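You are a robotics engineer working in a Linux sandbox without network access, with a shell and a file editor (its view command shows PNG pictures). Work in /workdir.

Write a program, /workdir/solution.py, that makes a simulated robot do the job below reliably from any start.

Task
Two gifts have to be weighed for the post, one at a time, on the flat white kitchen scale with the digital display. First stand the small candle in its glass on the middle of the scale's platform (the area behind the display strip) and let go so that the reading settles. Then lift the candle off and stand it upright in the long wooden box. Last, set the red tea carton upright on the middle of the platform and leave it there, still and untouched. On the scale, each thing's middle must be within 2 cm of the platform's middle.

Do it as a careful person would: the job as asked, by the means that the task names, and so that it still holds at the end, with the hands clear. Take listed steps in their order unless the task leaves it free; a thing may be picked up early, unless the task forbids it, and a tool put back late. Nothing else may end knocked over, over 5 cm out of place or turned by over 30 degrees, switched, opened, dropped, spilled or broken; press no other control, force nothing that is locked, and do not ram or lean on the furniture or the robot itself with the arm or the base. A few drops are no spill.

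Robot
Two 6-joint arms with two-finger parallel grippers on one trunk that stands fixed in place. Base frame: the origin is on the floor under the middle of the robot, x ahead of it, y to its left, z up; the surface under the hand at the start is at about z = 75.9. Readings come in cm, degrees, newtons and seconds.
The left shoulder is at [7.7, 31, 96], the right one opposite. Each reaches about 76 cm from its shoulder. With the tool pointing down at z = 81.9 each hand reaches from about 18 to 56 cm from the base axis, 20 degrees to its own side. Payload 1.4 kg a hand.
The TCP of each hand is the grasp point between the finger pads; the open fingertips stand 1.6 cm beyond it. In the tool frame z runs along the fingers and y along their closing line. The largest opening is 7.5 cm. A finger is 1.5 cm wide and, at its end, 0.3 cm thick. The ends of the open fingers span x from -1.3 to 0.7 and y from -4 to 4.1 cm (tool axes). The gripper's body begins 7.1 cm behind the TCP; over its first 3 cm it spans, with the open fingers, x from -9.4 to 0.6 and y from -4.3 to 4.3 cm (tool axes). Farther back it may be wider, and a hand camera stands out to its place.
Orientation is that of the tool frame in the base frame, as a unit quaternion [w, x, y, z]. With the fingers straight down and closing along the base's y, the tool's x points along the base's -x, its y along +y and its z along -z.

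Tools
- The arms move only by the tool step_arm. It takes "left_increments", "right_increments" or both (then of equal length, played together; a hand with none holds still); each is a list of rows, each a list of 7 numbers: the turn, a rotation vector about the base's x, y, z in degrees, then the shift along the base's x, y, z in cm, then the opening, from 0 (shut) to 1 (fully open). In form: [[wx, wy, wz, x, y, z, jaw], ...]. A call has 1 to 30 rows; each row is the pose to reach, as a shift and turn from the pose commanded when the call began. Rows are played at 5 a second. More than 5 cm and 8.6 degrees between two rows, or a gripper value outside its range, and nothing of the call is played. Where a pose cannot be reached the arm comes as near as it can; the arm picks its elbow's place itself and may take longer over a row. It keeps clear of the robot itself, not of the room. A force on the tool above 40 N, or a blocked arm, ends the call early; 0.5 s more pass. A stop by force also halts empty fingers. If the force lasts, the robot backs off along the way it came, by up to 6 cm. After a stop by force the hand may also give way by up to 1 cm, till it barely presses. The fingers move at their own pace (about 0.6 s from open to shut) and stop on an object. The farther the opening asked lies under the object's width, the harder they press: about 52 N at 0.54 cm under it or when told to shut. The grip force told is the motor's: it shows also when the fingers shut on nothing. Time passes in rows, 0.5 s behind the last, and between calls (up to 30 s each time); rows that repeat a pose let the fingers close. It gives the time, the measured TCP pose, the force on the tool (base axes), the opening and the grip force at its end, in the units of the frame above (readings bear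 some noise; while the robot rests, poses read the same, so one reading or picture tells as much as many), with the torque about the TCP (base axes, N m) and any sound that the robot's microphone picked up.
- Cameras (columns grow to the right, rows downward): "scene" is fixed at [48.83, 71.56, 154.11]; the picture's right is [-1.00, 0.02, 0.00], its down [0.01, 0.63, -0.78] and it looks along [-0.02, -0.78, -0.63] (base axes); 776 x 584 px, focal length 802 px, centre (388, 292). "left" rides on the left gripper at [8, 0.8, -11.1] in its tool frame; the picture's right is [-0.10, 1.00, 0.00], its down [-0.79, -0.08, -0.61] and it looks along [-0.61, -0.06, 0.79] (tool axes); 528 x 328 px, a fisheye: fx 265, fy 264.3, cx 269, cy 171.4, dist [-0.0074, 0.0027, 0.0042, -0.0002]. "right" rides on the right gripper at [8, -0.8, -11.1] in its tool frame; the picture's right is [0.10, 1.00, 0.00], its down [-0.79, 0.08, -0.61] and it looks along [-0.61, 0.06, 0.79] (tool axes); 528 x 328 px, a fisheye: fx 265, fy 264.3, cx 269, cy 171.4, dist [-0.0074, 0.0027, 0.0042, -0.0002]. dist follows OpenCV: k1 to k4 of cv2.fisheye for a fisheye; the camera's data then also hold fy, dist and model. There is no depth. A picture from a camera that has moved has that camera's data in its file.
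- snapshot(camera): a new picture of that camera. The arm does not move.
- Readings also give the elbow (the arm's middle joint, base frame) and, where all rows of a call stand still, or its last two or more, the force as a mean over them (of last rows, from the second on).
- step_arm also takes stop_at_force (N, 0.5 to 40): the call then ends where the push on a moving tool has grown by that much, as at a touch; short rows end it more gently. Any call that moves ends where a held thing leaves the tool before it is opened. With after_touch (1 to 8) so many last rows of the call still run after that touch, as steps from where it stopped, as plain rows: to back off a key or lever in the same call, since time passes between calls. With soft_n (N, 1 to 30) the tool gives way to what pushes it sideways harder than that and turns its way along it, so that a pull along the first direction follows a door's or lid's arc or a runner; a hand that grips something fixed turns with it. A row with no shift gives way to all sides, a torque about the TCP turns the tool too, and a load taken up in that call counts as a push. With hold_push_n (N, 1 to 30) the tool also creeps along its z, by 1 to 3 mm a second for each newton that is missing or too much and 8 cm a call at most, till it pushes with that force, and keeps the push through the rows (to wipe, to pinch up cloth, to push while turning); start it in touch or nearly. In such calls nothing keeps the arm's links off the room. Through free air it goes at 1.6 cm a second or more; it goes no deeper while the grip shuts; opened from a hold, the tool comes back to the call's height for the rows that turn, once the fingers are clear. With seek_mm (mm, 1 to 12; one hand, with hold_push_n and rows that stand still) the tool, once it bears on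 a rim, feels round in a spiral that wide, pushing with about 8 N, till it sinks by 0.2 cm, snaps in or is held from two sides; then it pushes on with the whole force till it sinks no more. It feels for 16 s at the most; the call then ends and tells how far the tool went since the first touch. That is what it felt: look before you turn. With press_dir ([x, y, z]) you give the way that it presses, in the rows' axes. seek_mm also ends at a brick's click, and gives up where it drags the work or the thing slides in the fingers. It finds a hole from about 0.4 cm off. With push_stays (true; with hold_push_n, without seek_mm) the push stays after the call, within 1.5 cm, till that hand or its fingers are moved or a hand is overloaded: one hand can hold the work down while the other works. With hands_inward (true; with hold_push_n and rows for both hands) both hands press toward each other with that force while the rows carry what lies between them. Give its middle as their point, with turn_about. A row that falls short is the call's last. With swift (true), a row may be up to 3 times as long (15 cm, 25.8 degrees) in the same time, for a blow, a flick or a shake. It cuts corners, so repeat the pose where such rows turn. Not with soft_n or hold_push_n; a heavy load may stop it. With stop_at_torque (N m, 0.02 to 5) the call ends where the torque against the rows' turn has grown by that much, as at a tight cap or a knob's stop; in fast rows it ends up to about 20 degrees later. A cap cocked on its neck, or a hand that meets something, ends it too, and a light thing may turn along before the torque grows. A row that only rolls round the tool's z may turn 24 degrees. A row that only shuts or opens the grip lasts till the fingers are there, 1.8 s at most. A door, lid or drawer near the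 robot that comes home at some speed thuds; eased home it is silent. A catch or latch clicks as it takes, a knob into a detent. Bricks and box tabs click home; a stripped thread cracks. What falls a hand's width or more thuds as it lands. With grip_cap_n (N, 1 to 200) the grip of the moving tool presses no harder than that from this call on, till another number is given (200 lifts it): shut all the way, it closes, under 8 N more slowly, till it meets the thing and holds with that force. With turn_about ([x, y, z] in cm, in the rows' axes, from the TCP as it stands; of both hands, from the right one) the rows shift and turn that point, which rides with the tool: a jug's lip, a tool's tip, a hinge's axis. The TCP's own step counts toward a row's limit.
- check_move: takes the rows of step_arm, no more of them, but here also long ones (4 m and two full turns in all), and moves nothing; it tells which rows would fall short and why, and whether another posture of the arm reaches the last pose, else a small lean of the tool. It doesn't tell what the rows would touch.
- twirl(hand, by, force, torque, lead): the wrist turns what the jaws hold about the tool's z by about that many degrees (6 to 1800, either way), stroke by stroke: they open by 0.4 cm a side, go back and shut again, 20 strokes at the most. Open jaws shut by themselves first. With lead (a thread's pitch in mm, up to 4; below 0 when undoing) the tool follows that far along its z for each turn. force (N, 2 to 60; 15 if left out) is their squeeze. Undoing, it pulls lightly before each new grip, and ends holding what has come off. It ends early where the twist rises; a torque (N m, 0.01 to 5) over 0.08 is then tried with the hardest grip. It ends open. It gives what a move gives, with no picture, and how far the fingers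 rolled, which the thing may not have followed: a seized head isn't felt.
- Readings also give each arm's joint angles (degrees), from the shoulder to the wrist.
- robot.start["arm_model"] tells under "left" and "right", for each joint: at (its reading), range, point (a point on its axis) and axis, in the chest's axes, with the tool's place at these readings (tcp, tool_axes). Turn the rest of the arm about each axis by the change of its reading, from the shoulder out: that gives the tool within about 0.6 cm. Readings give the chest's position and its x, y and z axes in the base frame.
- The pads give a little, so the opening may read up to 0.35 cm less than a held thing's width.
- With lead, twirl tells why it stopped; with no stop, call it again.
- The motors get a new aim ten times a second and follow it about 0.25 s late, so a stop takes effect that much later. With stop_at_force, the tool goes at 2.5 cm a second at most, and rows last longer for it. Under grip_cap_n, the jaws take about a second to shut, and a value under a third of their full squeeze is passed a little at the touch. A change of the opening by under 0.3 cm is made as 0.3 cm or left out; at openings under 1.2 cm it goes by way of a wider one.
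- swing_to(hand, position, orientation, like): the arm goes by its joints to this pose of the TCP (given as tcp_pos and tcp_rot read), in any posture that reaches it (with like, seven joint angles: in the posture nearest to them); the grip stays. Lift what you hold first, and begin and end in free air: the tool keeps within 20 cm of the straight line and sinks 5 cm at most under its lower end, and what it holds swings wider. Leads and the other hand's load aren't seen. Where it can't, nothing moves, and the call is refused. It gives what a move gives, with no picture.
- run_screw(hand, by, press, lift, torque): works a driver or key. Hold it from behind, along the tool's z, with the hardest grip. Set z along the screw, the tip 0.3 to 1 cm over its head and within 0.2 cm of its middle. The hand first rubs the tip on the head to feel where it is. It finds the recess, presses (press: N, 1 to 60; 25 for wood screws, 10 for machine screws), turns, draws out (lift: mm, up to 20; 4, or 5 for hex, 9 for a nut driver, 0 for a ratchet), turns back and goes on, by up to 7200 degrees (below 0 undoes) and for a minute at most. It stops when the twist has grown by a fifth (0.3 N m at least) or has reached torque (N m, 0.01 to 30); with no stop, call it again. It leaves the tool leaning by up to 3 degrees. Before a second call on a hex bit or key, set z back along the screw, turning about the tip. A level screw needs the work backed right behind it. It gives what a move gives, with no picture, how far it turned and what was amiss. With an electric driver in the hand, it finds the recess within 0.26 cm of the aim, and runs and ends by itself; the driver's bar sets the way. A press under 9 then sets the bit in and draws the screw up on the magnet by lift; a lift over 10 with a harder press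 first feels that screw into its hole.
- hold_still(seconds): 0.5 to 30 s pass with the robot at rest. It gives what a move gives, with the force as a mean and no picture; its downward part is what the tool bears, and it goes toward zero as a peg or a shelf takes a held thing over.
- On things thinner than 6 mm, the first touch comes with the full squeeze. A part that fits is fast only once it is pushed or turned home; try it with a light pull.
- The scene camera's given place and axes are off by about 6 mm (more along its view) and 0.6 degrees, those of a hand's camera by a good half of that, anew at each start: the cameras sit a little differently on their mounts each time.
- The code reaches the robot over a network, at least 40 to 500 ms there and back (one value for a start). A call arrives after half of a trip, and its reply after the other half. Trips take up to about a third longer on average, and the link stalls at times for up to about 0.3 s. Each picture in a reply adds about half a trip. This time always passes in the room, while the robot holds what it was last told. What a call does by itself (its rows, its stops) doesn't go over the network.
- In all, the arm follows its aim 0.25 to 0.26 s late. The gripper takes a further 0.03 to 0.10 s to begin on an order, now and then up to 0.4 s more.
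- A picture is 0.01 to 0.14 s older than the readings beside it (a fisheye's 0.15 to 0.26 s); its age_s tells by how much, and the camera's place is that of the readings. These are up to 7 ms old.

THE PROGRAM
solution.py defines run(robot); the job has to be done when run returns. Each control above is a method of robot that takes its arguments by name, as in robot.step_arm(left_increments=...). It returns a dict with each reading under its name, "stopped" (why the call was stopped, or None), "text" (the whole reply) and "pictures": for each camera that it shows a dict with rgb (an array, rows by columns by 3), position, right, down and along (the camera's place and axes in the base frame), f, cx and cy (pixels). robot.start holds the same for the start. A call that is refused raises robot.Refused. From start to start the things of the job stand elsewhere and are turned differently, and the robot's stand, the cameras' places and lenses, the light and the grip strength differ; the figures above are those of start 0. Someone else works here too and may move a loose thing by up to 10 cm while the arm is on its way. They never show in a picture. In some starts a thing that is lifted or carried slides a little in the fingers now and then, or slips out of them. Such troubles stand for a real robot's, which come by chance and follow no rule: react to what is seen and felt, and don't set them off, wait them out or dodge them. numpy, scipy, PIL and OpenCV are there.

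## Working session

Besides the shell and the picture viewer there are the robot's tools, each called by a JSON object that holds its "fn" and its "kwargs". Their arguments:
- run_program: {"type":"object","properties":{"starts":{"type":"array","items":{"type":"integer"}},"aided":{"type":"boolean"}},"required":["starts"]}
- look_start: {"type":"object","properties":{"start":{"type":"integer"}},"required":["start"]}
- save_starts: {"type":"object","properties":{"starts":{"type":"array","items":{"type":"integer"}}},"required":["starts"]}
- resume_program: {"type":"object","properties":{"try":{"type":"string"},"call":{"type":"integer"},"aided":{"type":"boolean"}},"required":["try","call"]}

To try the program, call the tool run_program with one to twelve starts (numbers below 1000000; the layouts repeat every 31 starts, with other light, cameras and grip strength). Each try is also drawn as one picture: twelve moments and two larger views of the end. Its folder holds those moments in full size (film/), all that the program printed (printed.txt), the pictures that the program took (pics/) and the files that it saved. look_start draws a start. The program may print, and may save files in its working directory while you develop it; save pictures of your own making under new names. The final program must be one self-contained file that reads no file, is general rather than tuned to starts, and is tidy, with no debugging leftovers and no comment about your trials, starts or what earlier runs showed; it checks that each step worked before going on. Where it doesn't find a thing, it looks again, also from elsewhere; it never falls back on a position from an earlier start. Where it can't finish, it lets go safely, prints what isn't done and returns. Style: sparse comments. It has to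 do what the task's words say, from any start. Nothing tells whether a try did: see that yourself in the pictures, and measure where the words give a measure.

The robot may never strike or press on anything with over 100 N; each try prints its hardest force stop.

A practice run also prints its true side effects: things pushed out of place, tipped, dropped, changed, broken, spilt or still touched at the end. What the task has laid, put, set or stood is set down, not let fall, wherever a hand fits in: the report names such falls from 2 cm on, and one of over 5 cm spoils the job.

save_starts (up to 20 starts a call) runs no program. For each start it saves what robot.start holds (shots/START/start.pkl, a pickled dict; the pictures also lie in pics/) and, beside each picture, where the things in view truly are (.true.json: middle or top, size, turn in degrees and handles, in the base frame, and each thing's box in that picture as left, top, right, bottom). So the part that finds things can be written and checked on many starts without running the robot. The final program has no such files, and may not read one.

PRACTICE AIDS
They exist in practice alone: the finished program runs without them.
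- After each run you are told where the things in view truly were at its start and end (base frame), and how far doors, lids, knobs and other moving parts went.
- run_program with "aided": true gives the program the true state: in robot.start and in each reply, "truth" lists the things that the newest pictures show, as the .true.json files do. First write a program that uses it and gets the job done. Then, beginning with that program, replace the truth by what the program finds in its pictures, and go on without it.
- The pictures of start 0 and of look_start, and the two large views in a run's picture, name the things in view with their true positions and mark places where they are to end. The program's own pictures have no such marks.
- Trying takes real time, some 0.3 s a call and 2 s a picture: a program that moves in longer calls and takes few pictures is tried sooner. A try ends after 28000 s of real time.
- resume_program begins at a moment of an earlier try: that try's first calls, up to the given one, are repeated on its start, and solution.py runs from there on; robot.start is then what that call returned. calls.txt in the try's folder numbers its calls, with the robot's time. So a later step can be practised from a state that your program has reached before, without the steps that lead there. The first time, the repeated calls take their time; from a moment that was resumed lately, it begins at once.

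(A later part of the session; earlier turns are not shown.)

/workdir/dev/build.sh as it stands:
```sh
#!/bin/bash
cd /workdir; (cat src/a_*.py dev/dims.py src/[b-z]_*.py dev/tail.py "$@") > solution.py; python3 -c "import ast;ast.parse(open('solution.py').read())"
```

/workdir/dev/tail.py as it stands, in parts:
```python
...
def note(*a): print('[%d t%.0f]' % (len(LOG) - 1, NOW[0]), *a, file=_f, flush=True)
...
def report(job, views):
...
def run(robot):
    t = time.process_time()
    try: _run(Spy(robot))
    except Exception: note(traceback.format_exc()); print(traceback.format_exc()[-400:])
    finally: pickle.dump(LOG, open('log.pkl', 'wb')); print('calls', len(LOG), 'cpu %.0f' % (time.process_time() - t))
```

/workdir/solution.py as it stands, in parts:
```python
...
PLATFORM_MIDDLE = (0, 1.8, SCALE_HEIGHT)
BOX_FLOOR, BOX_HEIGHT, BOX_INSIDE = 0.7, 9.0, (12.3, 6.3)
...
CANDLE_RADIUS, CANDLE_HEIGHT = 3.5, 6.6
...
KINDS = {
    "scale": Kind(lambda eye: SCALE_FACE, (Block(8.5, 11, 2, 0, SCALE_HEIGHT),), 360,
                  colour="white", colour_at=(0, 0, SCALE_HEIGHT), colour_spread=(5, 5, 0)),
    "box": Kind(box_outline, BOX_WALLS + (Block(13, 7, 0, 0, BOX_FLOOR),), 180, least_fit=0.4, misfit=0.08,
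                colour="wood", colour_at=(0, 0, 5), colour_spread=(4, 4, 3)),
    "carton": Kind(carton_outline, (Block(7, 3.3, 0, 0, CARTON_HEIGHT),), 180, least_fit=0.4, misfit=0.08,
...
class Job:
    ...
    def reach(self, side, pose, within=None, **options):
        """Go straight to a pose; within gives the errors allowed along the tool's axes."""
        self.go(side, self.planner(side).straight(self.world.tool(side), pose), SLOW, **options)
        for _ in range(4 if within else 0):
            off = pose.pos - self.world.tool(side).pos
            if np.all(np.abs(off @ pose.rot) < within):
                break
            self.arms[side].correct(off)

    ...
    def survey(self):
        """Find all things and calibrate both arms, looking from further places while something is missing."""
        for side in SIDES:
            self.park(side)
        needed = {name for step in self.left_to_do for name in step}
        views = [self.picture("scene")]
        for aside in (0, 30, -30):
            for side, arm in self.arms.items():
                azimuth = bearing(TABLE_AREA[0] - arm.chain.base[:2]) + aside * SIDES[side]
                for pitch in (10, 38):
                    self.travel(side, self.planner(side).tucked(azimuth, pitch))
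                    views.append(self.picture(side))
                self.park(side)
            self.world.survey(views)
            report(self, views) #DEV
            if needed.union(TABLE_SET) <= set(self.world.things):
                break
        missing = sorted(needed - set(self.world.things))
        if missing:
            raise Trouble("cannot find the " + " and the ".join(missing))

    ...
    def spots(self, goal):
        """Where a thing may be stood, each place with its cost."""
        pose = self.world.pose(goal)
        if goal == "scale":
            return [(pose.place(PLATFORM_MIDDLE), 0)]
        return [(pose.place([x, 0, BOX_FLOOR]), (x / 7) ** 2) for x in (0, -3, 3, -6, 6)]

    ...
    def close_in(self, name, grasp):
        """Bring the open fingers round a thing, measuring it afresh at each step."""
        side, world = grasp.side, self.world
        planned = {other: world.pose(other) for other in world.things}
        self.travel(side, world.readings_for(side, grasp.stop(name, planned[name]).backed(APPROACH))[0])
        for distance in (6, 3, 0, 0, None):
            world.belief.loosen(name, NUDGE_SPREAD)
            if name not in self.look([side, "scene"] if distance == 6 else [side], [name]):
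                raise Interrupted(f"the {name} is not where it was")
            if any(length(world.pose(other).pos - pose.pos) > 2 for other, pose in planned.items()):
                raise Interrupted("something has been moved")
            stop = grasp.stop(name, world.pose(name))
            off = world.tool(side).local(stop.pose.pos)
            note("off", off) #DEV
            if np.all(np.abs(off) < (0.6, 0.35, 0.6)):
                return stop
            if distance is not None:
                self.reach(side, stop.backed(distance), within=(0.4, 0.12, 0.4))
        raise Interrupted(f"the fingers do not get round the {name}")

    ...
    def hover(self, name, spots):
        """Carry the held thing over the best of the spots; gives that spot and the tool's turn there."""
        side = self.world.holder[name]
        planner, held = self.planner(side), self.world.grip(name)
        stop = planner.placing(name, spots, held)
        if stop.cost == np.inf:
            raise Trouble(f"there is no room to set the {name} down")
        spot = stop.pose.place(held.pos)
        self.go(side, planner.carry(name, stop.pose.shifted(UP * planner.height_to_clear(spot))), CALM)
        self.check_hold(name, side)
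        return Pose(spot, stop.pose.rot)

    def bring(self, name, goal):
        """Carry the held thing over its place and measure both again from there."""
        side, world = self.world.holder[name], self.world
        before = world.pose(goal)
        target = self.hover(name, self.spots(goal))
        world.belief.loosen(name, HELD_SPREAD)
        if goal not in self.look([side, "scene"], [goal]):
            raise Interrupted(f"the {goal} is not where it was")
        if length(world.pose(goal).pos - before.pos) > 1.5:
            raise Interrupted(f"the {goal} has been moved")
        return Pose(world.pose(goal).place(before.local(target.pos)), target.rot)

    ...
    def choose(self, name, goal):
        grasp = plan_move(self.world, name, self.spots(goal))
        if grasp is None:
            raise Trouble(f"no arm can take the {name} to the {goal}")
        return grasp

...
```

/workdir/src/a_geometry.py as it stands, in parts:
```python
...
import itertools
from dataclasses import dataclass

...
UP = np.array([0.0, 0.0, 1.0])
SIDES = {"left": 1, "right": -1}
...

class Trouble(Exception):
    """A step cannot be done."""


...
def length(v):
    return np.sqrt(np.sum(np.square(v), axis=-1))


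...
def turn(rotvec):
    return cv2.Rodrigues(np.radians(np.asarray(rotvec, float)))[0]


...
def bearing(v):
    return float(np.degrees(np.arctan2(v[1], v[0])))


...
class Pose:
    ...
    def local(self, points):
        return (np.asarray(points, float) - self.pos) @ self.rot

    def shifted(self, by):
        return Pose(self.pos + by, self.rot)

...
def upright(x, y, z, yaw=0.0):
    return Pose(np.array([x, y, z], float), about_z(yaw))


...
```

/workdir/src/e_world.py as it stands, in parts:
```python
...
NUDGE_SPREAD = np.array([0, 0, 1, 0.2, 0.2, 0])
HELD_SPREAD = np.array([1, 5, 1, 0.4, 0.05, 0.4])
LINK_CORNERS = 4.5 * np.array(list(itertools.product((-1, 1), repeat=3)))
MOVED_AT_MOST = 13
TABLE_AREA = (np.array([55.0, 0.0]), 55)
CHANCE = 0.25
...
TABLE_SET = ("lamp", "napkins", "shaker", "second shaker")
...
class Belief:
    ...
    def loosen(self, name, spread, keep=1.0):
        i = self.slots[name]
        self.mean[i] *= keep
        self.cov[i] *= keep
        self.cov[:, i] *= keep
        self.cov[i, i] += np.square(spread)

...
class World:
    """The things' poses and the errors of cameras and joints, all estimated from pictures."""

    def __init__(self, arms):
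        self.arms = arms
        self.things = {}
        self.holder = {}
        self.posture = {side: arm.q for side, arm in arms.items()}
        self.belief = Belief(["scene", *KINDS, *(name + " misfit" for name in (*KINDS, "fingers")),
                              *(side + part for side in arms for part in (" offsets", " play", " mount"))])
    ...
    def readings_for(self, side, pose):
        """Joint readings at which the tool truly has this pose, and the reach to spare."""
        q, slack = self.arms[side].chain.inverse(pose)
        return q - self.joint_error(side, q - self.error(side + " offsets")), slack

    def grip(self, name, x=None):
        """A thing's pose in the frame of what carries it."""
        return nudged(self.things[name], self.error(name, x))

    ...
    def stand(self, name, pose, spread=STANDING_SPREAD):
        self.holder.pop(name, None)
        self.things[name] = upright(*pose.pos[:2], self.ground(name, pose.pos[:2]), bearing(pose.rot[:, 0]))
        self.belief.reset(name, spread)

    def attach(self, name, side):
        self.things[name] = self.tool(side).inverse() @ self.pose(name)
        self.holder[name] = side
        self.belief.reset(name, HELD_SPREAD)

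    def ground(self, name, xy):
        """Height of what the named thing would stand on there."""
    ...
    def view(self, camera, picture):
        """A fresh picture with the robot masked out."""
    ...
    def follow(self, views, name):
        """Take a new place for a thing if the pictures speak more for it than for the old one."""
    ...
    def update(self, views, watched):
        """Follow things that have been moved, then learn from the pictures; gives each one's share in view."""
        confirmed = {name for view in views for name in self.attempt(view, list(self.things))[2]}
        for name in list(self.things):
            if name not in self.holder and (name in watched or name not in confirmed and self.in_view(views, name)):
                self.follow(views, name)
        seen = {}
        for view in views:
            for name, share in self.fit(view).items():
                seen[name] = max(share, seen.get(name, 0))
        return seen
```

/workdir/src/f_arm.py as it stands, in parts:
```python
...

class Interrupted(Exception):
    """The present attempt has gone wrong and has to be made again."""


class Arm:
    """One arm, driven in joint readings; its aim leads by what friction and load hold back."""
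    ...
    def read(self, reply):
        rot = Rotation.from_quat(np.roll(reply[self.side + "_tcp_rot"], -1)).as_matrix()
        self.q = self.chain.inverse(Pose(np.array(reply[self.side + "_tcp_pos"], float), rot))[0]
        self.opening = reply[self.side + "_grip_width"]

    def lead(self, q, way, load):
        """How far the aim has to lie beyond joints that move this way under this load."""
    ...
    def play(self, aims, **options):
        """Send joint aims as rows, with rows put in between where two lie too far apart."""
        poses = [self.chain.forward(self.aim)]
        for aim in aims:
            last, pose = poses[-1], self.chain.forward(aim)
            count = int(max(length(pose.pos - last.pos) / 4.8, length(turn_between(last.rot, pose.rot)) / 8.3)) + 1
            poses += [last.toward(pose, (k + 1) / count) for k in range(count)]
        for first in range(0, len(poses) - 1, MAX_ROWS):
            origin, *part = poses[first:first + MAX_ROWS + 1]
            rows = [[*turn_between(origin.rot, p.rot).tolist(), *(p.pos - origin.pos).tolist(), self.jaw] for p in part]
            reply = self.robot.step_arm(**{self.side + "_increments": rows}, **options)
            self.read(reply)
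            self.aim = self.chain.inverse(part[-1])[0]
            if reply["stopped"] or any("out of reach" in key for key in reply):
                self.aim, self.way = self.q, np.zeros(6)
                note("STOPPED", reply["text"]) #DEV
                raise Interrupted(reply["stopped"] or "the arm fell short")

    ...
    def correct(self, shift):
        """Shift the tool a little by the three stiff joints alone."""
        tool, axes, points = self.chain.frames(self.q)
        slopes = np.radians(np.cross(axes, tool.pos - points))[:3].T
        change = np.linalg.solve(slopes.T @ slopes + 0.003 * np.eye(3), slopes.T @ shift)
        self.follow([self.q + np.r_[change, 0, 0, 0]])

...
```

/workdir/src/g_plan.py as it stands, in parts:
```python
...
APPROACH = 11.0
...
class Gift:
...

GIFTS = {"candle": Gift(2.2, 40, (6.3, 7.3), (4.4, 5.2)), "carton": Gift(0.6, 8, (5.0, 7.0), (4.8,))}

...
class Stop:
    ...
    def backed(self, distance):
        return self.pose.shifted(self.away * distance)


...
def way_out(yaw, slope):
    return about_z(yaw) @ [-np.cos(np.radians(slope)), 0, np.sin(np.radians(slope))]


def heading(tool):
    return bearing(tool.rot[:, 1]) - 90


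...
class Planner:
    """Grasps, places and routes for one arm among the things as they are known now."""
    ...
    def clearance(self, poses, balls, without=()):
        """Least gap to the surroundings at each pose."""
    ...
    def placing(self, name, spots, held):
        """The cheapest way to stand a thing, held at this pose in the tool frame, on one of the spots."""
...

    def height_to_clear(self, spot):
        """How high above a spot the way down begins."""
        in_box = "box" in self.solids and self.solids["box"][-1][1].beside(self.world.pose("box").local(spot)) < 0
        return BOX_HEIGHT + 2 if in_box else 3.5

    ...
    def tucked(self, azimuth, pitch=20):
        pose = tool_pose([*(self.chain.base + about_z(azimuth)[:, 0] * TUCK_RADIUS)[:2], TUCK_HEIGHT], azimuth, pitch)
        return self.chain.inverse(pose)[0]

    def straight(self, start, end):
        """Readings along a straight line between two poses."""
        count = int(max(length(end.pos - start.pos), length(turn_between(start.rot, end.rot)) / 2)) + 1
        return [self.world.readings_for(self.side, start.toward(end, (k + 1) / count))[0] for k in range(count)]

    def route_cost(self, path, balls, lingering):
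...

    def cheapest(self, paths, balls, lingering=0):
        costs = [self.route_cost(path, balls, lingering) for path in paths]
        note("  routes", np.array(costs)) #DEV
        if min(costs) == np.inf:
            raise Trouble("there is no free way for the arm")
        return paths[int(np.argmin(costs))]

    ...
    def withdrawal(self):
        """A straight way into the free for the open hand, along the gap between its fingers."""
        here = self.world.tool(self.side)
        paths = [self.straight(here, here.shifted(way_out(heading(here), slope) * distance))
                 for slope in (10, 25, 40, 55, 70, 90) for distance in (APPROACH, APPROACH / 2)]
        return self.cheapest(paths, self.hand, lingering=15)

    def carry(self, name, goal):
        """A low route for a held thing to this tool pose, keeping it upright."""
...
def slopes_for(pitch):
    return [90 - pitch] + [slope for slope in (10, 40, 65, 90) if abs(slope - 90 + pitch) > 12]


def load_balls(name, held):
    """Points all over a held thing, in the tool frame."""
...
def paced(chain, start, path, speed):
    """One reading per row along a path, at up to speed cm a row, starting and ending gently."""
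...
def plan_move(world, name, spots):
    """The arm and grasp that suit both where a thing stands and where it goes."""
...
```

```bash
cd /workdir; grep -E "view|true" runs/007_start2/dev.txt | cut -c1-150 | sed -n '1,55p' | grep -vE "box true|carton true"; python3 - <<'E'
import cv2,numpy as np
ims=[cv2.imread(f'/workdir/runs/007_start2/v{n:02d}.jpg') for n in (8,10,11,13)]
cv2.imwrite('/tmp/v/a.png',np.vstack([np.hstack(ims[:2]),np.hstack(ims[2:])]))
E
```

```text
[13 t27]  view 0 scene scale:0.82/1.0 box:0.67/1.0 carton:0.72/1.0 tray:0.78/0.6 lamp:0.41/0.7 shaker:0.88/1.0 second:0.90/1.0 napkin:0.54/1.0 candle:
[13 t27]  view 1 left scale:0.77/0.4 box:0.68/1.0 carton:0.69/0.3 tray:0.41/0.5 napkin:0.61/0.3
[13 t27]  view 2 left scale:0.52/0.8 box:0.77/0.7 carton:0.77/0.8 tray:0.48/0.7 lamp:0.48/0.3 shaker:0.88/1.0 napkin:0.65/1.0 candle:0.69/0.9
[13 t27]  view 3 right scale:0.69/0.8 box:0.74/0.9 carton:0.69/0.5 tray:0.72/0.3 napkin:0.52/0.2 candle:0.73/0.7
[13 t27]  view 4 right scale:0.66/1.0 box:0.76/0.6 carton:0.73/1.0 tray:0.59/0.7 lamp:0.80/0.9 second:0.44/0.4 napkin:0.59/1.0 candle:0.56/1.0
[13 t27]     scale true [53.03 -7.77 76.9 ] tilt 0 err [-0.83  0.6  -0.  ] yaw 0.1 
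[13 t27]     candle true [73.3  7.6 80.1] tilt 0 err [-0.95  0.64  0.  ] yaw 0.0 
[16 t62]  view 5 left carton:0.59/0.1 tray:0.68/0.3 lamp:0.72/0.5 shaker:0.79/1.0 second:0.51/1.0 napkin:0.67/0.9 candle:0.64/0.8
[16 t62]  view 6 scene scale:0.88/0.1 box:0.70/0.3 carton:0.83/0.3 tray:0.73/0.4 lamp:0.41/0.7 shaker:0.88/1.0 second:0.90/1.0 napkin:0.53/1.0 candle:
[16 t62]     scale true [53.03 -7.77 76.9 ] tilt 0 err [-0.64  0.42  0.  ] yaw 0.1 
[16 t62]     candle true [73.3  7.6 80.1] tilt 0 err [-0.71  0.41  0.01] yaw 0.0 
[19 t67]  view 7 left tray:0.57/0.3 lamp:0.62/0.2 shaker:0.71/1.0 second:0.65/0.9 napkin:0.58/0.8 candle:0.58/1.0
[19 t67]     scale true [53.03 -7.77 76.9 ] tilt 0 err [-0.59  0.37  0.  ] yaw 0.1 
[19 t67]     candle true [73.3  7.6 80.1] tilt 0 err [-0.61  0.46  0.01] yaw 0.0 
[21 t70]  view 8 left tray:0.53/0.3 lamp:0.70/0.2 shaker:0.62/1.0 second:0.71/0.5 napkin:0.59/0.8 candle:0.65/1.0
[21 t70]     scale true [53.03 -7.77 76.9 ] tilt 0 err [-0.52  0.33  0.  ] yaw 0.1 
[21 t70]     candle true [73.3  7.6 80.1] tilt 0 err [-0.54  0.35  0.01] yaw 0.0 
[23 t73]  view 9 left tray:0.46/0.3 shaker:0.55/0.8 napkin:0.56/0.7 candle:0.63/0.9
[23 t73]     scale true [53.03 -7.77 76.9 ] tilt 0 err [-0.48  0.32  0.  ] yaw 0.1 
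[23 t73]     candle true [73.3  7.6 80.1] tilt 0 err [-0.55  0.32  0.01] yaw 0.0 
[26 t77]  view 10 left tray:0.42/0.3 shaker:0.62/1.0 second:0.74/0.4 napkin:0.57/0.8 candle:0.72/0.9
[26 t77]     scale true [53.03 -7.77 76.9 ] tilt 0 err [-0.46  0.32  0.  ] yaw 0.1 
[26 t77]     candle true [72.4  7.8 80.9] tilt 1 err [-0.64  0.17  0.26] yaw 0.0 [-0.27 -0.49  0.44 -0.08 -0.04  0.02]
[29 t84]  view 11 left scale:0.54/0.7 carton:0.55/0.8 candle:0.55/0.8
[29 t84]  view 12 scene box:0.70/0.2 carton:0.77/0.5 tray:0.77/0.5 lamp:0.40/0.7 shaker:0.89/1.0 second:0.90/1.0 napkin:0.49/1.0
[29 t84]     scale true [53.03 -7.77 76.9 ] tilt 0 err [-0.42  0.28  0.01] yaw 0.1 
[29 t84]     candle true [54.4 -6.3 84.2] tilt 1 err [-0.46  0.28 -0.14] yaw 0.0 [-0.3   0.14  0.52 -0.05 -0.05 -0.04]
[36 t97]  view 13 left carton:0.73/0.7
[36 t97]  view 14 scene scale:0.90/0.1 box:0.69/0.3 tray:0.77/0.6 lamp:0.41/0.7 shaker:0.88/1.0 second:0.90/1.0 napkin:0.49/1.0
[36 t97]     scale true [53.03 -7.77 76.9 ] tilt 0 err [-0.43  0.28  0.01] yaw 0.1 
[36 t97]     candle true [54.6 -6.8 81.1] tilt 0 err [-0.69  0.32  0.  ] yaw 0.0 
[48 t125]  view 15 scene scale:0.82/0.9 box:0.67/1.0 carton:0.72/1.0 tray:0.78/0.6 lamp:0.40/0.7 shaker:0.88/1.0 second:0.90/1.0 napkin:0.46/1.0 candl
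[48 t125]  view 16 left scale:0.77/0.3 box:0.67/1.0 carton:0.72/0.2 tray:0.43/0.6 napkin:0.62/0.4 candle:0.61/1.0
[48 t125]  view 17 left scale:0.58/0.7 box:0.76/0.7 carton:0.79/0.7 tray:0.50/0.7 lamp:0.74/0.5 shaker:0.87/1.0 second:0.87/0.3 napkin:0.65/1.0 candle
[48 t125]  view 18 right scale:0.72/0.7 box:0.74/0.9 carton:0.70/0.6 tray:0.71/0.3 napkin:0.47/0.1 candle:0.69/1.0
[48 t125]  view 19 right scale:0.64/0.9 box:0.76/0.6 carton:0.74/1.0 tray:0.51/0.6 lamp:0.79/0.8 napkin:0.56/1.0 candle:0.69/1.0
[48 t125]     scale true [53.03 -7.77 76.9 ] tilt 0 err [-0.55  0.42 -0.01] yaw -0.2 
```

View /tmp/v/a.png

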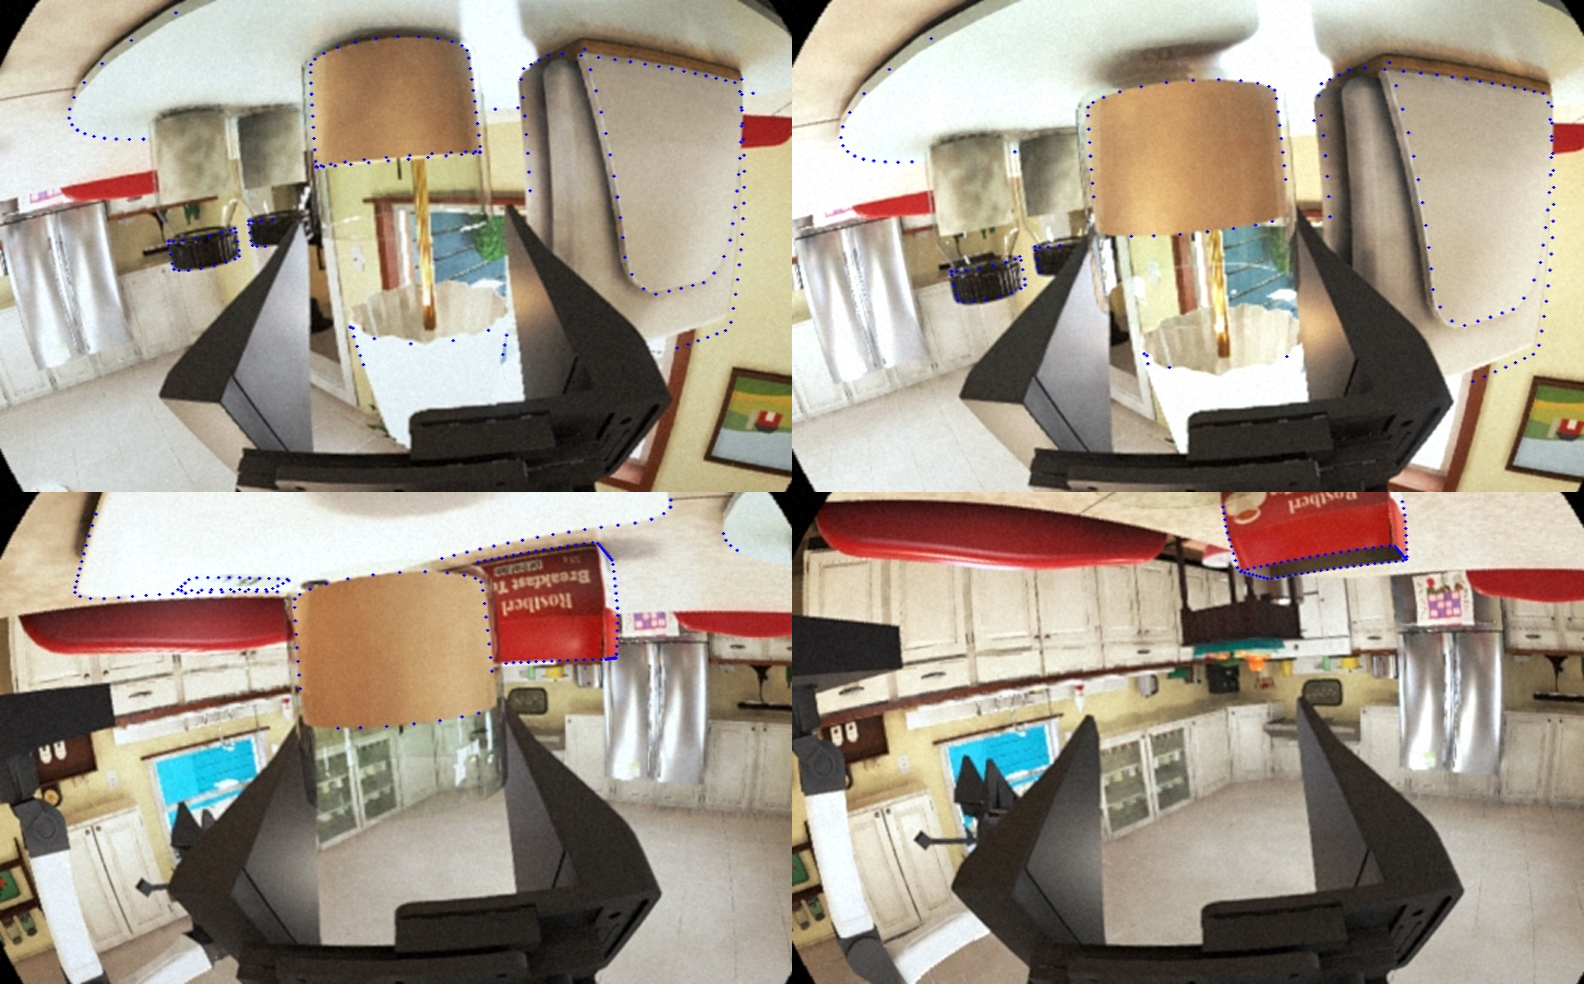

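```bash
cd /workdir; sed -n '1,200p' runs/008_start7/dev.txt | grep -E "off|follow|find (sh|sec|lamp|nap|tray|can)|plan" | sed -n '9,38p' | cut -c1-190; python3 - <<'E'
import cv2,numpy as np
ims=[cv2.imread(f'/workdir/runs/008_start7/v{n:02d}.jpg') for n in (5,7,8,10)]
cv2.imwrite('/tmp/v/a.png',np.vstack([np.hstack(ims[:2]),np.hstack(ims[2:])]))
E
```

```text
[13 t32] find tray in ['scene'] [ 0.41 76.9  14.1  95.8 ] [ 0.4  76.82 14.25 95.8 ] [  0.07  81.48 -41.25 122.65]
[13 t32] find tray in ['scene', 'left', 'left', 'right', 'right'] [ 0.76 76.38 13.72 94.2 ] [ 0.48 76.52 12.98 98.45] [ 0.04 80.65 23.48 38.45]
[13 t32] find lamp in ['scene', 'left', 'left', 'right', 'right'] [ 0.79 83.34 12.12  0.  ] [ 0.77 83.29 12.17  0.  ] [ 0.68 83.86 11.92  0.  ]
[13 t32] find shaker in ['scene', 'left', 'left', 'right', 'right'] [ 1.79 75.22 -0.68  0.  ] [ 1.78 75.3  -0.72  0.  ] [ 1.53 75.05 -0.4   0.  ]
[13 t32] find second shaker in ['scene', 'left', 'left', 'right', 'right'] [ 1.25 80.06  2.64  0.  ] [ 1.25 79.97  2.68  0.  ] [ 0.74 80.66  2.48  0.  ]
[13 t32] find napkins in ['scene', 'left', 'left', 'right', 'right'] [ 0.8  70.38 21.83 80.  ] [ 0.72 70.9  21.9  81.55] [ 0.54 70.   22.2  98.45]
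[13 t32] find candle in ['scene', 'left', 'left', 'right', 'right'] [ 1.21 70.2  10.6   0.  ] [ 1.16 69.92 10.56  0.  ] [ 1.15 70.48 10.68  0.  ]
[13 t32] plan candle (np.float64(7.598167283148361), Grasp(side='left', yaw=np.float64(13.280417450367583), pitch=60, height=5.2, slope=30))
[14 t68]   follow left n=23 miss [ 0.02 -0.3   0.07] [ 1.  1. -1. -1.  1.  1.] [-0.17 -0.06  0.28 -0.06  0.43  0.38] 7.49
[16 t68] off [-1.38 -0.19 11.02]
[17 t73]   follow left n=9 miss [-0.15 -0.17  0.07] [-1.  1. -1.  1. -1. -1.] [-0.31  0.12 -0.09 -0.12 -0.43  0.09] 7.49
[18 t74]   follow left n=1 miss [ 0.01  0.02 -0.13] [-1.  1. -1.  0. -0. -0.] [ 0.03 -0.14  0.01  0.07  0.07  0.09] 7.49
[19 t74] off [-0.48 -0.03  6.15]
[20 t77]   follow left n=6 miss [ 0.03  0.01 -0.  ] [-1.  1. -1.  1. -1. -1.] [-0.09 -0.11  0.05  0.17 -0.53 -0.29] 7.49
[21 t77] off [-0.27 -0.24  3.08]
[22 t81]   follow left n=6 miss [0.27 0.04 0.69] [-1.  1. -1.  1. -1. -1.] [ 0.15  0.26  0.71 -0.31  0.2   0.26] 7.49
[23 t82]   follow left n=1 miss [-0.08 -0.2  -0.11] [ 1.  1.  1.  0. -0. -0.] [-0.03  0.38 -0.92  0.62  0.71  0.1 ] 7.49
[24 t83]   follow left n=1 miss [-0.24  0.03 -0.33] [-1. -1.  1.  0. -0. -0.] [-0.04  0.21 -0.88  0.75  0.68 -0.25] 7.49
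[25 t84]   follow left n=1 miss [-0.34  0.07 -0.51] [-1.  1. -1.  0. -0. -0.] [-0.03  0.44 -1.68  1.38  0.89  0.05] 7.49
[26 t86]   follow left n=1 miss [-0.21  0.08 -0.53] [-1.  1. -1.  0. -0. -0.] [-0.05 -0.7   0.75  0.34  0.72  0.09] 7.49
[27 t86] off [-0.91 -0.35  0.09]
[28 t88]   follow left n=4 miss [ 0.05 -0.13 -0.63] [ 1.  1. -1.  1.  1.  1.] [-0.04 -1.71  2.35 -1.14  0.15 -0.26] 7.49
[29 t90]   follow left n=1 miss [ 0.21  0.09 -0.12] [-1. -1.  1.  0.  0.  0.] [ 0.1   0.01 -0.75  1.04 -0.21 -0.13] 7.49
[30 t90] off [-0.22 -0.33 -0.  ]
[32 t95]   follow left n=5 miss [ 0.1   0.22 -0.32] [ 1. -1.  1.  1.  1.  1.] [ 0.21 -0.17 -0.47  0.82  0.06  0.18] 6.59
[34 t103]   follow left n=25 miss [-0.43  0.13  0.04] [ 1.  1. -1.  1. -1. -1.] [ 0.03  0.62 -0.78 -0.37  0.42 -0.18] 6.5
[37 t108]   follow left n=6 miss [-0.18 -0.05  0.06] [ 1.  1. -1. -1. -0.  1.] [-0.07  0.13  0.12 -0.66  0.21 -0.14] 6.5
[38 t110]   follow left n=4 miss [ 0.36 -0.05  0.52] [-1.  1.  1. -1.  1. -1.] [ 0.06  0.32  0.2   0.44 -0.32 -0.22] 6.5
[40 t115]   follow left n=12 miss [ 0.24  0.1  -0.21] [-0. -1. -1.  1.  1. -0.] [ 0.22 -0.09 -0.62  1.26 -0.26  0.12] 7.49
[43 t122] plan candle (np.float64(0.22267677079335096), Grasp(side='right', yaw=np.float64(28.143455295602326), pitch=25, height=4.4, slope=65))
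```

View /tmp/v/a.png

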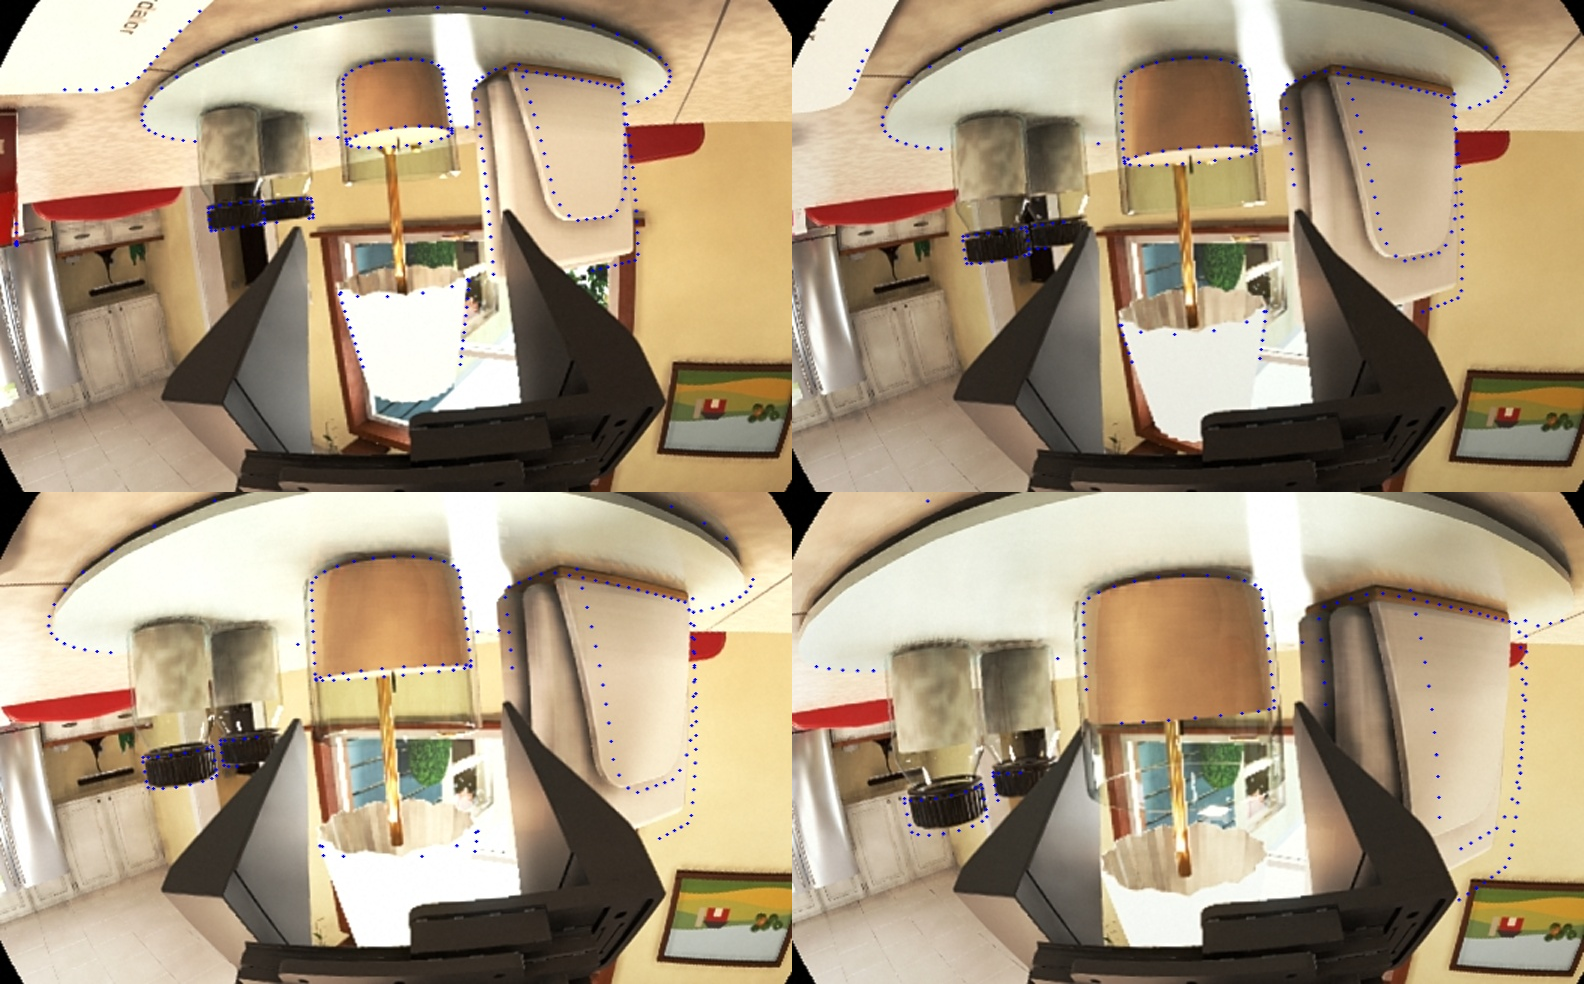

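```bash
cd /workdir; cat > dev/sub.py <<'E'
def sub(f,a,b,n=1):
    f='/workdir/src/'+f; s=open(f).read(); assert s.count(a)==n,(f,a,s.count(a)); open(f,'w').write(s.replace(a,b))
E
python3 - <<'E'
exec(open('/workdir/dev/sub.py').read())
sub('a_geometry.py','''class Trouble(Exception):
    """A step cannot be done."""
''','''class Setback(Exception):
    """The present attempt has gone wrong and has to be made again."""


class NoWay(Setback):
    """Nothing can be planned from what is known now."""
''')
sub('f_arm.py','''class Interrupted(Exception):
    """The present attempt has gone wrong and has to be made again."""


''','')
sub('f_arm.py','raise Interrupted(','raise Setback(')
sub('f_arm.py','''            reply = self.robot.step_arm(**{self.side + "_increments": rows}, **options)
''','''            try:
                reply = self.robot.step_arm(**{self.side + "_increments": rows}, **options)
            except self.robot.Refused as refusal:
                raise Setback(f"a move was refused: {refusal}") from refusal
''')
sub('f_arm.py','''        self.opening = reply[self.side + "_grip_width"]
''','''        self.opening = reply[self.side + "_grip_width"]
        self.squeeze = reply[self.side + "_grasp_force"]
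''')
sub('g_plan.py','raise Trouble(','raise NoWay(')
sub('g_plan.py','''        paths = [self.straight(here, here.shifted(way_out(heading(here), slope) * distance))
                 for slope in (10, 25, 40, 55, 70, 90) for distance in (APPROACH, APPROACH / 2)]
        return self.cheapest(paths, self.hand, lingering=15)
''','''        slopes = slopes_for(bearing(-here.rot[2, [2, 0]]))
        paths = [self.straight(here, here.shifted(way_out(heading(here), slope) * distance))
                 for slope in slopes for distance in (APPROACH, APPROACH / 2)]
        return self.cheapest(paths, self.hand, lingering=15, favour=5)
''')
sub('g_plan.py','''    def cheapest(self, paths, balls, lingering=0):
        costs = [self.route_cost(path, balls, lingering) for path in paths]
''','''    def cheapest(self, paths, balls, lingering=0, favour=0):
        """The route that keeps clearest; lingering weighs its end, and the first one is favoured."""
        costs = [self.route_cost(path, balls, lingering) for path in paths]
        costs[0] -= favour
''')
sub('e_world.py','''        confirmed = {name''','''        for name in self.things:
            self.belief.loosen(name, KINDS[name].misfit * DRIFT_PER_MISFIT)
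        confirmed = {name''')
sub('e_world.py','HELD_SPREAD = np.array([1, 5, 1, 0.4, 0.05, 0.4])\n','''HELD_SPREAD = np.array([1, 5, 1, 0.4, 0.05, 0.4])
SLID_SPREAD = np.array([1, 8, 1, 1.2, 0.05, 1.2])
DRIFT_PER_MISFIT = np.array([0, 0, 10, 0.8, 0.8, 0])
''')
E
cat > src/h_job.py <<'E'
# ---------------------------------------------------------------- the job

STEPS = (("candle", "scale"), ("candle", "box"), ("carton", "scale"))
NEEDED = ("scale", "box", "carton", "candle") #DEV
PARK_AZIMUTH = 55
SETBACKS_ALLOWED, DEAD_ENDS_ALLOWED = 10, 3
BRISK, CALM, GENTLE, SLOW = 3.5, 2.0, 1.2, 0.8
ON_MIDDLE = 1.2
SETTLING_S = 4


class Job:
    def __init__(self, robot):
        self.robot = robot
        self.arms = {side: Arm(robot, side) for side in SIDES}
        self.world = World(self.arms)
        self.left_to_do = list(STEPS)
        self.side = "left"
        self.taken_from = self.taken_width = None

    # ------------------------------------------------------------ moving the arm at work

    @property
    def arm(self):
        return self.arms[self.side]

    def tool(self):
        return self.world.tool(self.side)

    def planner(self):
        return Planner(self.world, self.side)

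    def go(self, path, speed, **options):
        self.arm.follow(paced(self.arm.chain, self.arm.q, path, speed), **options)

    def travel(self, goal):
        if np.abs(goal - self.arm.q).max() > 2:
            self.go(self.planner().travel(goal), BRISK)

    def face(self, point, pitch, aside=0):
        azimuth = bearing(point[:2] - self.arm.chain.base[:2]) + aside * SIDES[self.side]
        self.travel(self.planner().tucked(azimuth, pitch))

    def park(self, sides=SIDES):
        for self.side in sides:
            self.travel(self.planner().tucked(PARK_AZIMUTH * SIDES[self.side]))

    def reach(self, pose, within=None, **options):
        """Go straight to a pose; within gives the errors allowed along the tool's axes."""
        self.go(self.planner().straight(self.tool(), pose), SLOW, **options)
        for _ in range(3 if within else 0):
            off = pose.pos - self.tool().pos
            if np.all(np.abs(off @ pose.rot) < within):
                break
            self.arm.correct(off)

    # ------------------------------------------------------------ looking

    def picture(self, camera):
        return self.world.view(camera, self.robot.snapshot(camera=camera)["pictures"][camera])

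    def look(self, watched=(), scene=False):
        views = [self.picture(camera) for camera in [self.side] + ["scene"] * scene]
        seen = self.world.update(views, watched)
        report(self, views) #DEV
        return seen

    def survey(self, needed):
        """Find all things and calibrate both arms, looking from further places while something is missing."""
        self.park()
        views = [self.picture("scene")]
        for aside in (0, 30, -30):
            for self.side in SIDES:
                for pitch in (10, 38):
                    self.face(TABLE_AREA[0], pitch, aside)
                    views.append(self.picture(self.side))
                self.park([self.side])
            self.world.survey(views)
            report(self, views) #DEV
            if {*needed, *TABLE_SET} <= set(self.world.things):
                return
        for name in needed:
            if name not in self.world.things:
                raise NoWay(f"the {name} cannot be found")

    def locate(self, name, goal):
        """See where a thing stands now that the hand is off it, from farther back if need be."""
        for pitch in (None, 10, 38):
            if pitch:
                self.face(self.world.pose(name).pos, pitch)
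            self.world.belief.loosen(name, NUDGE_SPREAD)
            if name in self.look((name, goal), scene=True):
                return
        self.survey((name, goal))

    def spots(self, goal):
        """Where a thing may be stood, each place with its cost."""
        pose = self.world.pose(goal)
        if goal == "scale":
            return [(pose.place(PLATFORM_MIDDLE), 0)]
        return [(pose.place([x, 0, BOX_FLOOR]), (x / 7) ** 2) for x in (0, -3, 3, -6, 6)]

    def is_at(self, name, goal):
        place = self.world.pose(goal).local(self.world.pose(name).pos)[:2]
        if goal == "scale":
            return length(place - PLATFORM_MIDDLE[:2]) < ON_MIDDLE
        return bool(np.all(np.abs(place) < np.subtract(BOX_INSIDE, CANDLE_RADIUS - 1)))

    # ------------------------------------------------------------ picking up

    def close_in(self, name, grasp):
        """Bring the open fingers round a thing, measuring it afresh at each step."""
        world = self.world
        planned = {other: world.pose(other) for other in world.things}
        self.travel(world.readings_for(self.side, grasp.stop(name, planned[name]).backed(APPROACH))[0])
        for step in range(8):
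            world.belief.loosen(name, NUDGE_SPREAD)
            if name not in self.look([name], scene=step == 0):
                raise Setback(f"the {name} is not where it was")
            if any(length(world.pose(other).pos - pose.pos) > 2 for other, pose in planned.items()):
                raise Setback("something has been moved")
            stop = grasp.stop(name, world.pose(name))
            off = self.tool().local(stop.pose.pos)
            note("off", off) #DEV
            if np.all(np.abs(off) < (0.6, 0.4, 0.6)):
                return stop
            to_go, askew = length(off), abs(off[1]) > 0.15 and step < 4
            if to_go > 7.5:
                self.reach(stop.backed(6), within=(0.6, 0.3, 0.6))
            elif to_go > 4 or to_go > 2 and askew:
                self.reach(stop.backed(3), within=(0.5, 0.1, 0.5))
            else:
                self.reach(stop.pose, within=(0.45, 0.35, 0.45))
        raise Setback(f"the fingers do not get round the {name}")

    def holds(self, name):
        narrowest, widest = GIFTS[name].widths
        return self.arm.squeeze > 2 and narrowest < self.arm.opening < widest

    def check_hold(self, name):
        if not self.holds(name) or abs(self.arm.opening - self.taken_width) > 0.35:
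            raise Setback(f"the {name} does not sit in the fingers")

    def pick(self, name, grasp):
        self.park([side for side in SIDES if side != grasp.side])
        self.side = grasp.side
        stop = self.close_in(name, grasp)
        self.arm.grip(0, GIFTS[name].squeeze)
        self.taken_from, self.taken_width = self.world.pose(name).pos, self.arm.opening
        self.check_hold(name)
        self.world.attach(name, self.side)
        self.reach(self.tool().shifted(1.5 * UP + stop.away), load=GIFTS[name].weight)
        self.check_hold(name)
        self.look()

    # ------------------------------------------------------------ setting down

    def hover(self, name, spots):
        """Carry the held thing over the best of the spots; gives that spot and the tool's turn there."""
        planner, held = self.planner(), self.world.grip(name)
        stop = planner.placing(name, spots, held)
        if stop.cost == np.inf:
            raise NoWay(f"there is no room to set the {name} down")
        spot = stop.pose.place(held.pos)
        self.go(planner.carry(name, stop.pose.shifted(UP * planner.height_to_clear(spot))), CALM)
        self.check_hold(name)
        return Pose(spot, stop.pose.rot)

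    def bring(self, name, goal):
        """Carry the held thing over its place and measure both again from there."""
        world = self.world
        before = world.pose(goal)
        target = self.hover(name, self.spots(goal))
        world.belief.loosen(name, HELD_SPREAD)
        seen = self.look([goal], scene=True)
        if name not in seen:
            raise Setback(f"the {name} has shifted in the fingers")
        if goal not in seen:
            raise NoWay(f"the {goal} is not where it was")
        if length(world.pose(goal).pos - before.pos) > 1.5:
            raise Setback(f"the {goal} has been moved")
        return Pose(world.pose(goal).place(before.local(target.pos)), target.rot)

    def below(self, name):
        """The spot right under the held thing, and the tool's present turn."""
        foot = self.world.pose(name).pos
        return Pose(np.r_[foot[:2], self.world.ground(name, foot[:2])], self.tool().rot)

    def set_down(self, name, target):
        """Lower the held thing till its support has the weight, then let go."""
        pose = target.shifted(-target.rot @ self.world.grip(name).pos)
        if self.tool().pos[2] > pose.pos[2] + 0.8:
            self.reach(pose.shifted(0.8 * UP), within=(0.4, 0.3, 0.4))
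            self.check_hold(name)
        for depth in (0.5, 1.1, 1.7, 2.3):
            self.reach(pose.shifted(-depth * UP), load=0, in_touch=True)
            note("down", depth, self.tool().pos - pose.pos) #DEV
            if self.tool().pos[2] - pose.pos[2] > 0.3 - depth:
                break
        self.let_go(name)

    def let_go(self, name):
        if name in self.world.holder:
            self.world.stand(name, self.world.pose(name))
        self.arm.load = 0
        if self.arm.jaw < 1:
            self.arm.grip(1)
        planner = self.planner()
        if planner.clearance([self.tool()], planner.hand)[0] < 3:
            self.go(planner.withdrawal(), GENTLE)

    # ------------------------------------------------------------ the steps

    def recover(self, name, goal, setback):
        """Get back to a known state: the thing either stands free or hangs measured in the fingers."""
        if name in self.world.holder and self.holds(name):
            self.taken_width = self.arm.opening
            self.world.belief.loosen(name, SLID_SPREAD)
            self.look(scene=True)
            if self.planner().can_stand(name, self.below(name).pos):
                self.set_down(name, self.below(name))
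            elif isinstance(setback, NoWay):
                self.set_down(name, self.hover(name, [(self.taken_from, 0)]))
            else:
                return
        else:
            self.let_go(name)
        if isinstance(setback, NoWay):
            self.survey((name, goal))
        elif name in self.world.things:
            self.locate(name, goal)

    def attempt(self, name, goal):
        if name not in self.world.things or goal not in self.world.things:
            self.survey((name, goal))
        if name not in self.world.holder:
            grasp = plan_move(self.world, name, self.spots(goal))
            if grasp is None and self.is_at(name, goal):
                return
            if grasp is None:
                raise NoWay(f"no arm can take the {name} to the {goal}")
            self.pick(name, grasp)
        self.set_down(name, self.bring(name, goal))
        self.locate(name, goal)
        if not self.is_at(name, goal):
            raise Setback(f"the {name} does not stand where it should")

    def transfer(self, name, goal):
        """Move a thing onto the scale or into the box, starting over after each setback."""
        setbacks = []
        while len(setbacks) < SETBACKS_ALLOWED and sum(isinstance(s, NoWay) for s in setbacks) < DEAD_ENDS_ALLOWED:
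            try:
                if setbacks:
                    self.recover(name, goal, setbacks[-1])
                return self.attempt(name, goal)
            except Setback as setback:
                print(f"Setback: {setback}")
                note(f"AGAIN {setback}") #DEV
                setbacks.append(setback)
        raise setbacks[-1]

    def do(self):
        self.survey({name for step in STEPS for name in step})
        for name, goal in STEPS:
            self.transfer(name, goal)
            if goal == "scale":
                self.robot.hold_still(seconds=SETTLING_S)
            self.left_to_do.pop(0)

    def finish(self):
        """Stand down whatever is still held, and take the hands away."""
        name = self.left_to_do[0][0] if self.left_to_do else None
        if name in self.world.holder and self.holds(name):
            self.taken_width = self.arm.opening
            with suppress(Setback):
                self.set_down(name, self.hover(name, [(self.taken_from, 0)]))
        if name in self.world.holder and self.holds(name):
            with suppress(Setback):
                self.set_down(name, self.below(name))
        with suppress(Setback):
            self.let_go(name)
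            self.park()


def run(robot):
    job = Job(robot)
    try:
        job.do()
    except Setback as setback:
        print(f"Giving up: {setback}")
    finally:
        job.finish()
    for name, goal in job.left_to_do:
        print(f"Not done: the {name} {'on the scale' if goal == 'scale' else 'in the box'}")
E
python3 - <<'E'
exec(open('/workdir/dev/sub.py').read())
sub('a_geometry.py','from dataclasses import dataclass','from contextlib import suppress\nfrom dataclasses import dataclass')
sub('g_plan.py','''    def height_to_clear(''','''    def can_stand(self, name, spot):
        """Whether the held thing hangs low over this spot and would stand clear of all else there."""
        thing = self.world.pose(name)
        stood = upright(*spot, bearing(thing.rot[:, 0])).shifted(0.5 * UP)
        return thing.pos[2] - spot[2] < 2.5 and self.clearance([stood], load_balls(name, upright(0, 0, 0)))[0] > 0.2

    def height_to_clear(''')
sub('g_plan.py','Gift(0.6, 8, (5.0, 7.0), (4.8,))','Gift(0.6, 8, (4.8, 7.0), (4.8,))')
sub('g_plan.py','Gift(2.2, 40, (6.3, 7.3), (4.4, 5.2))','Gift(2.2, 40, (5.5, 7.3), (4.4, 5.2))')
E
sed -i 's/    t = time.process_time()/    t = time.process_time()/' dev/tail.py; dev/build.sh; python3 -m pyflakes solution.py 2>/dev/null | head
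```

```text
(no output)
```

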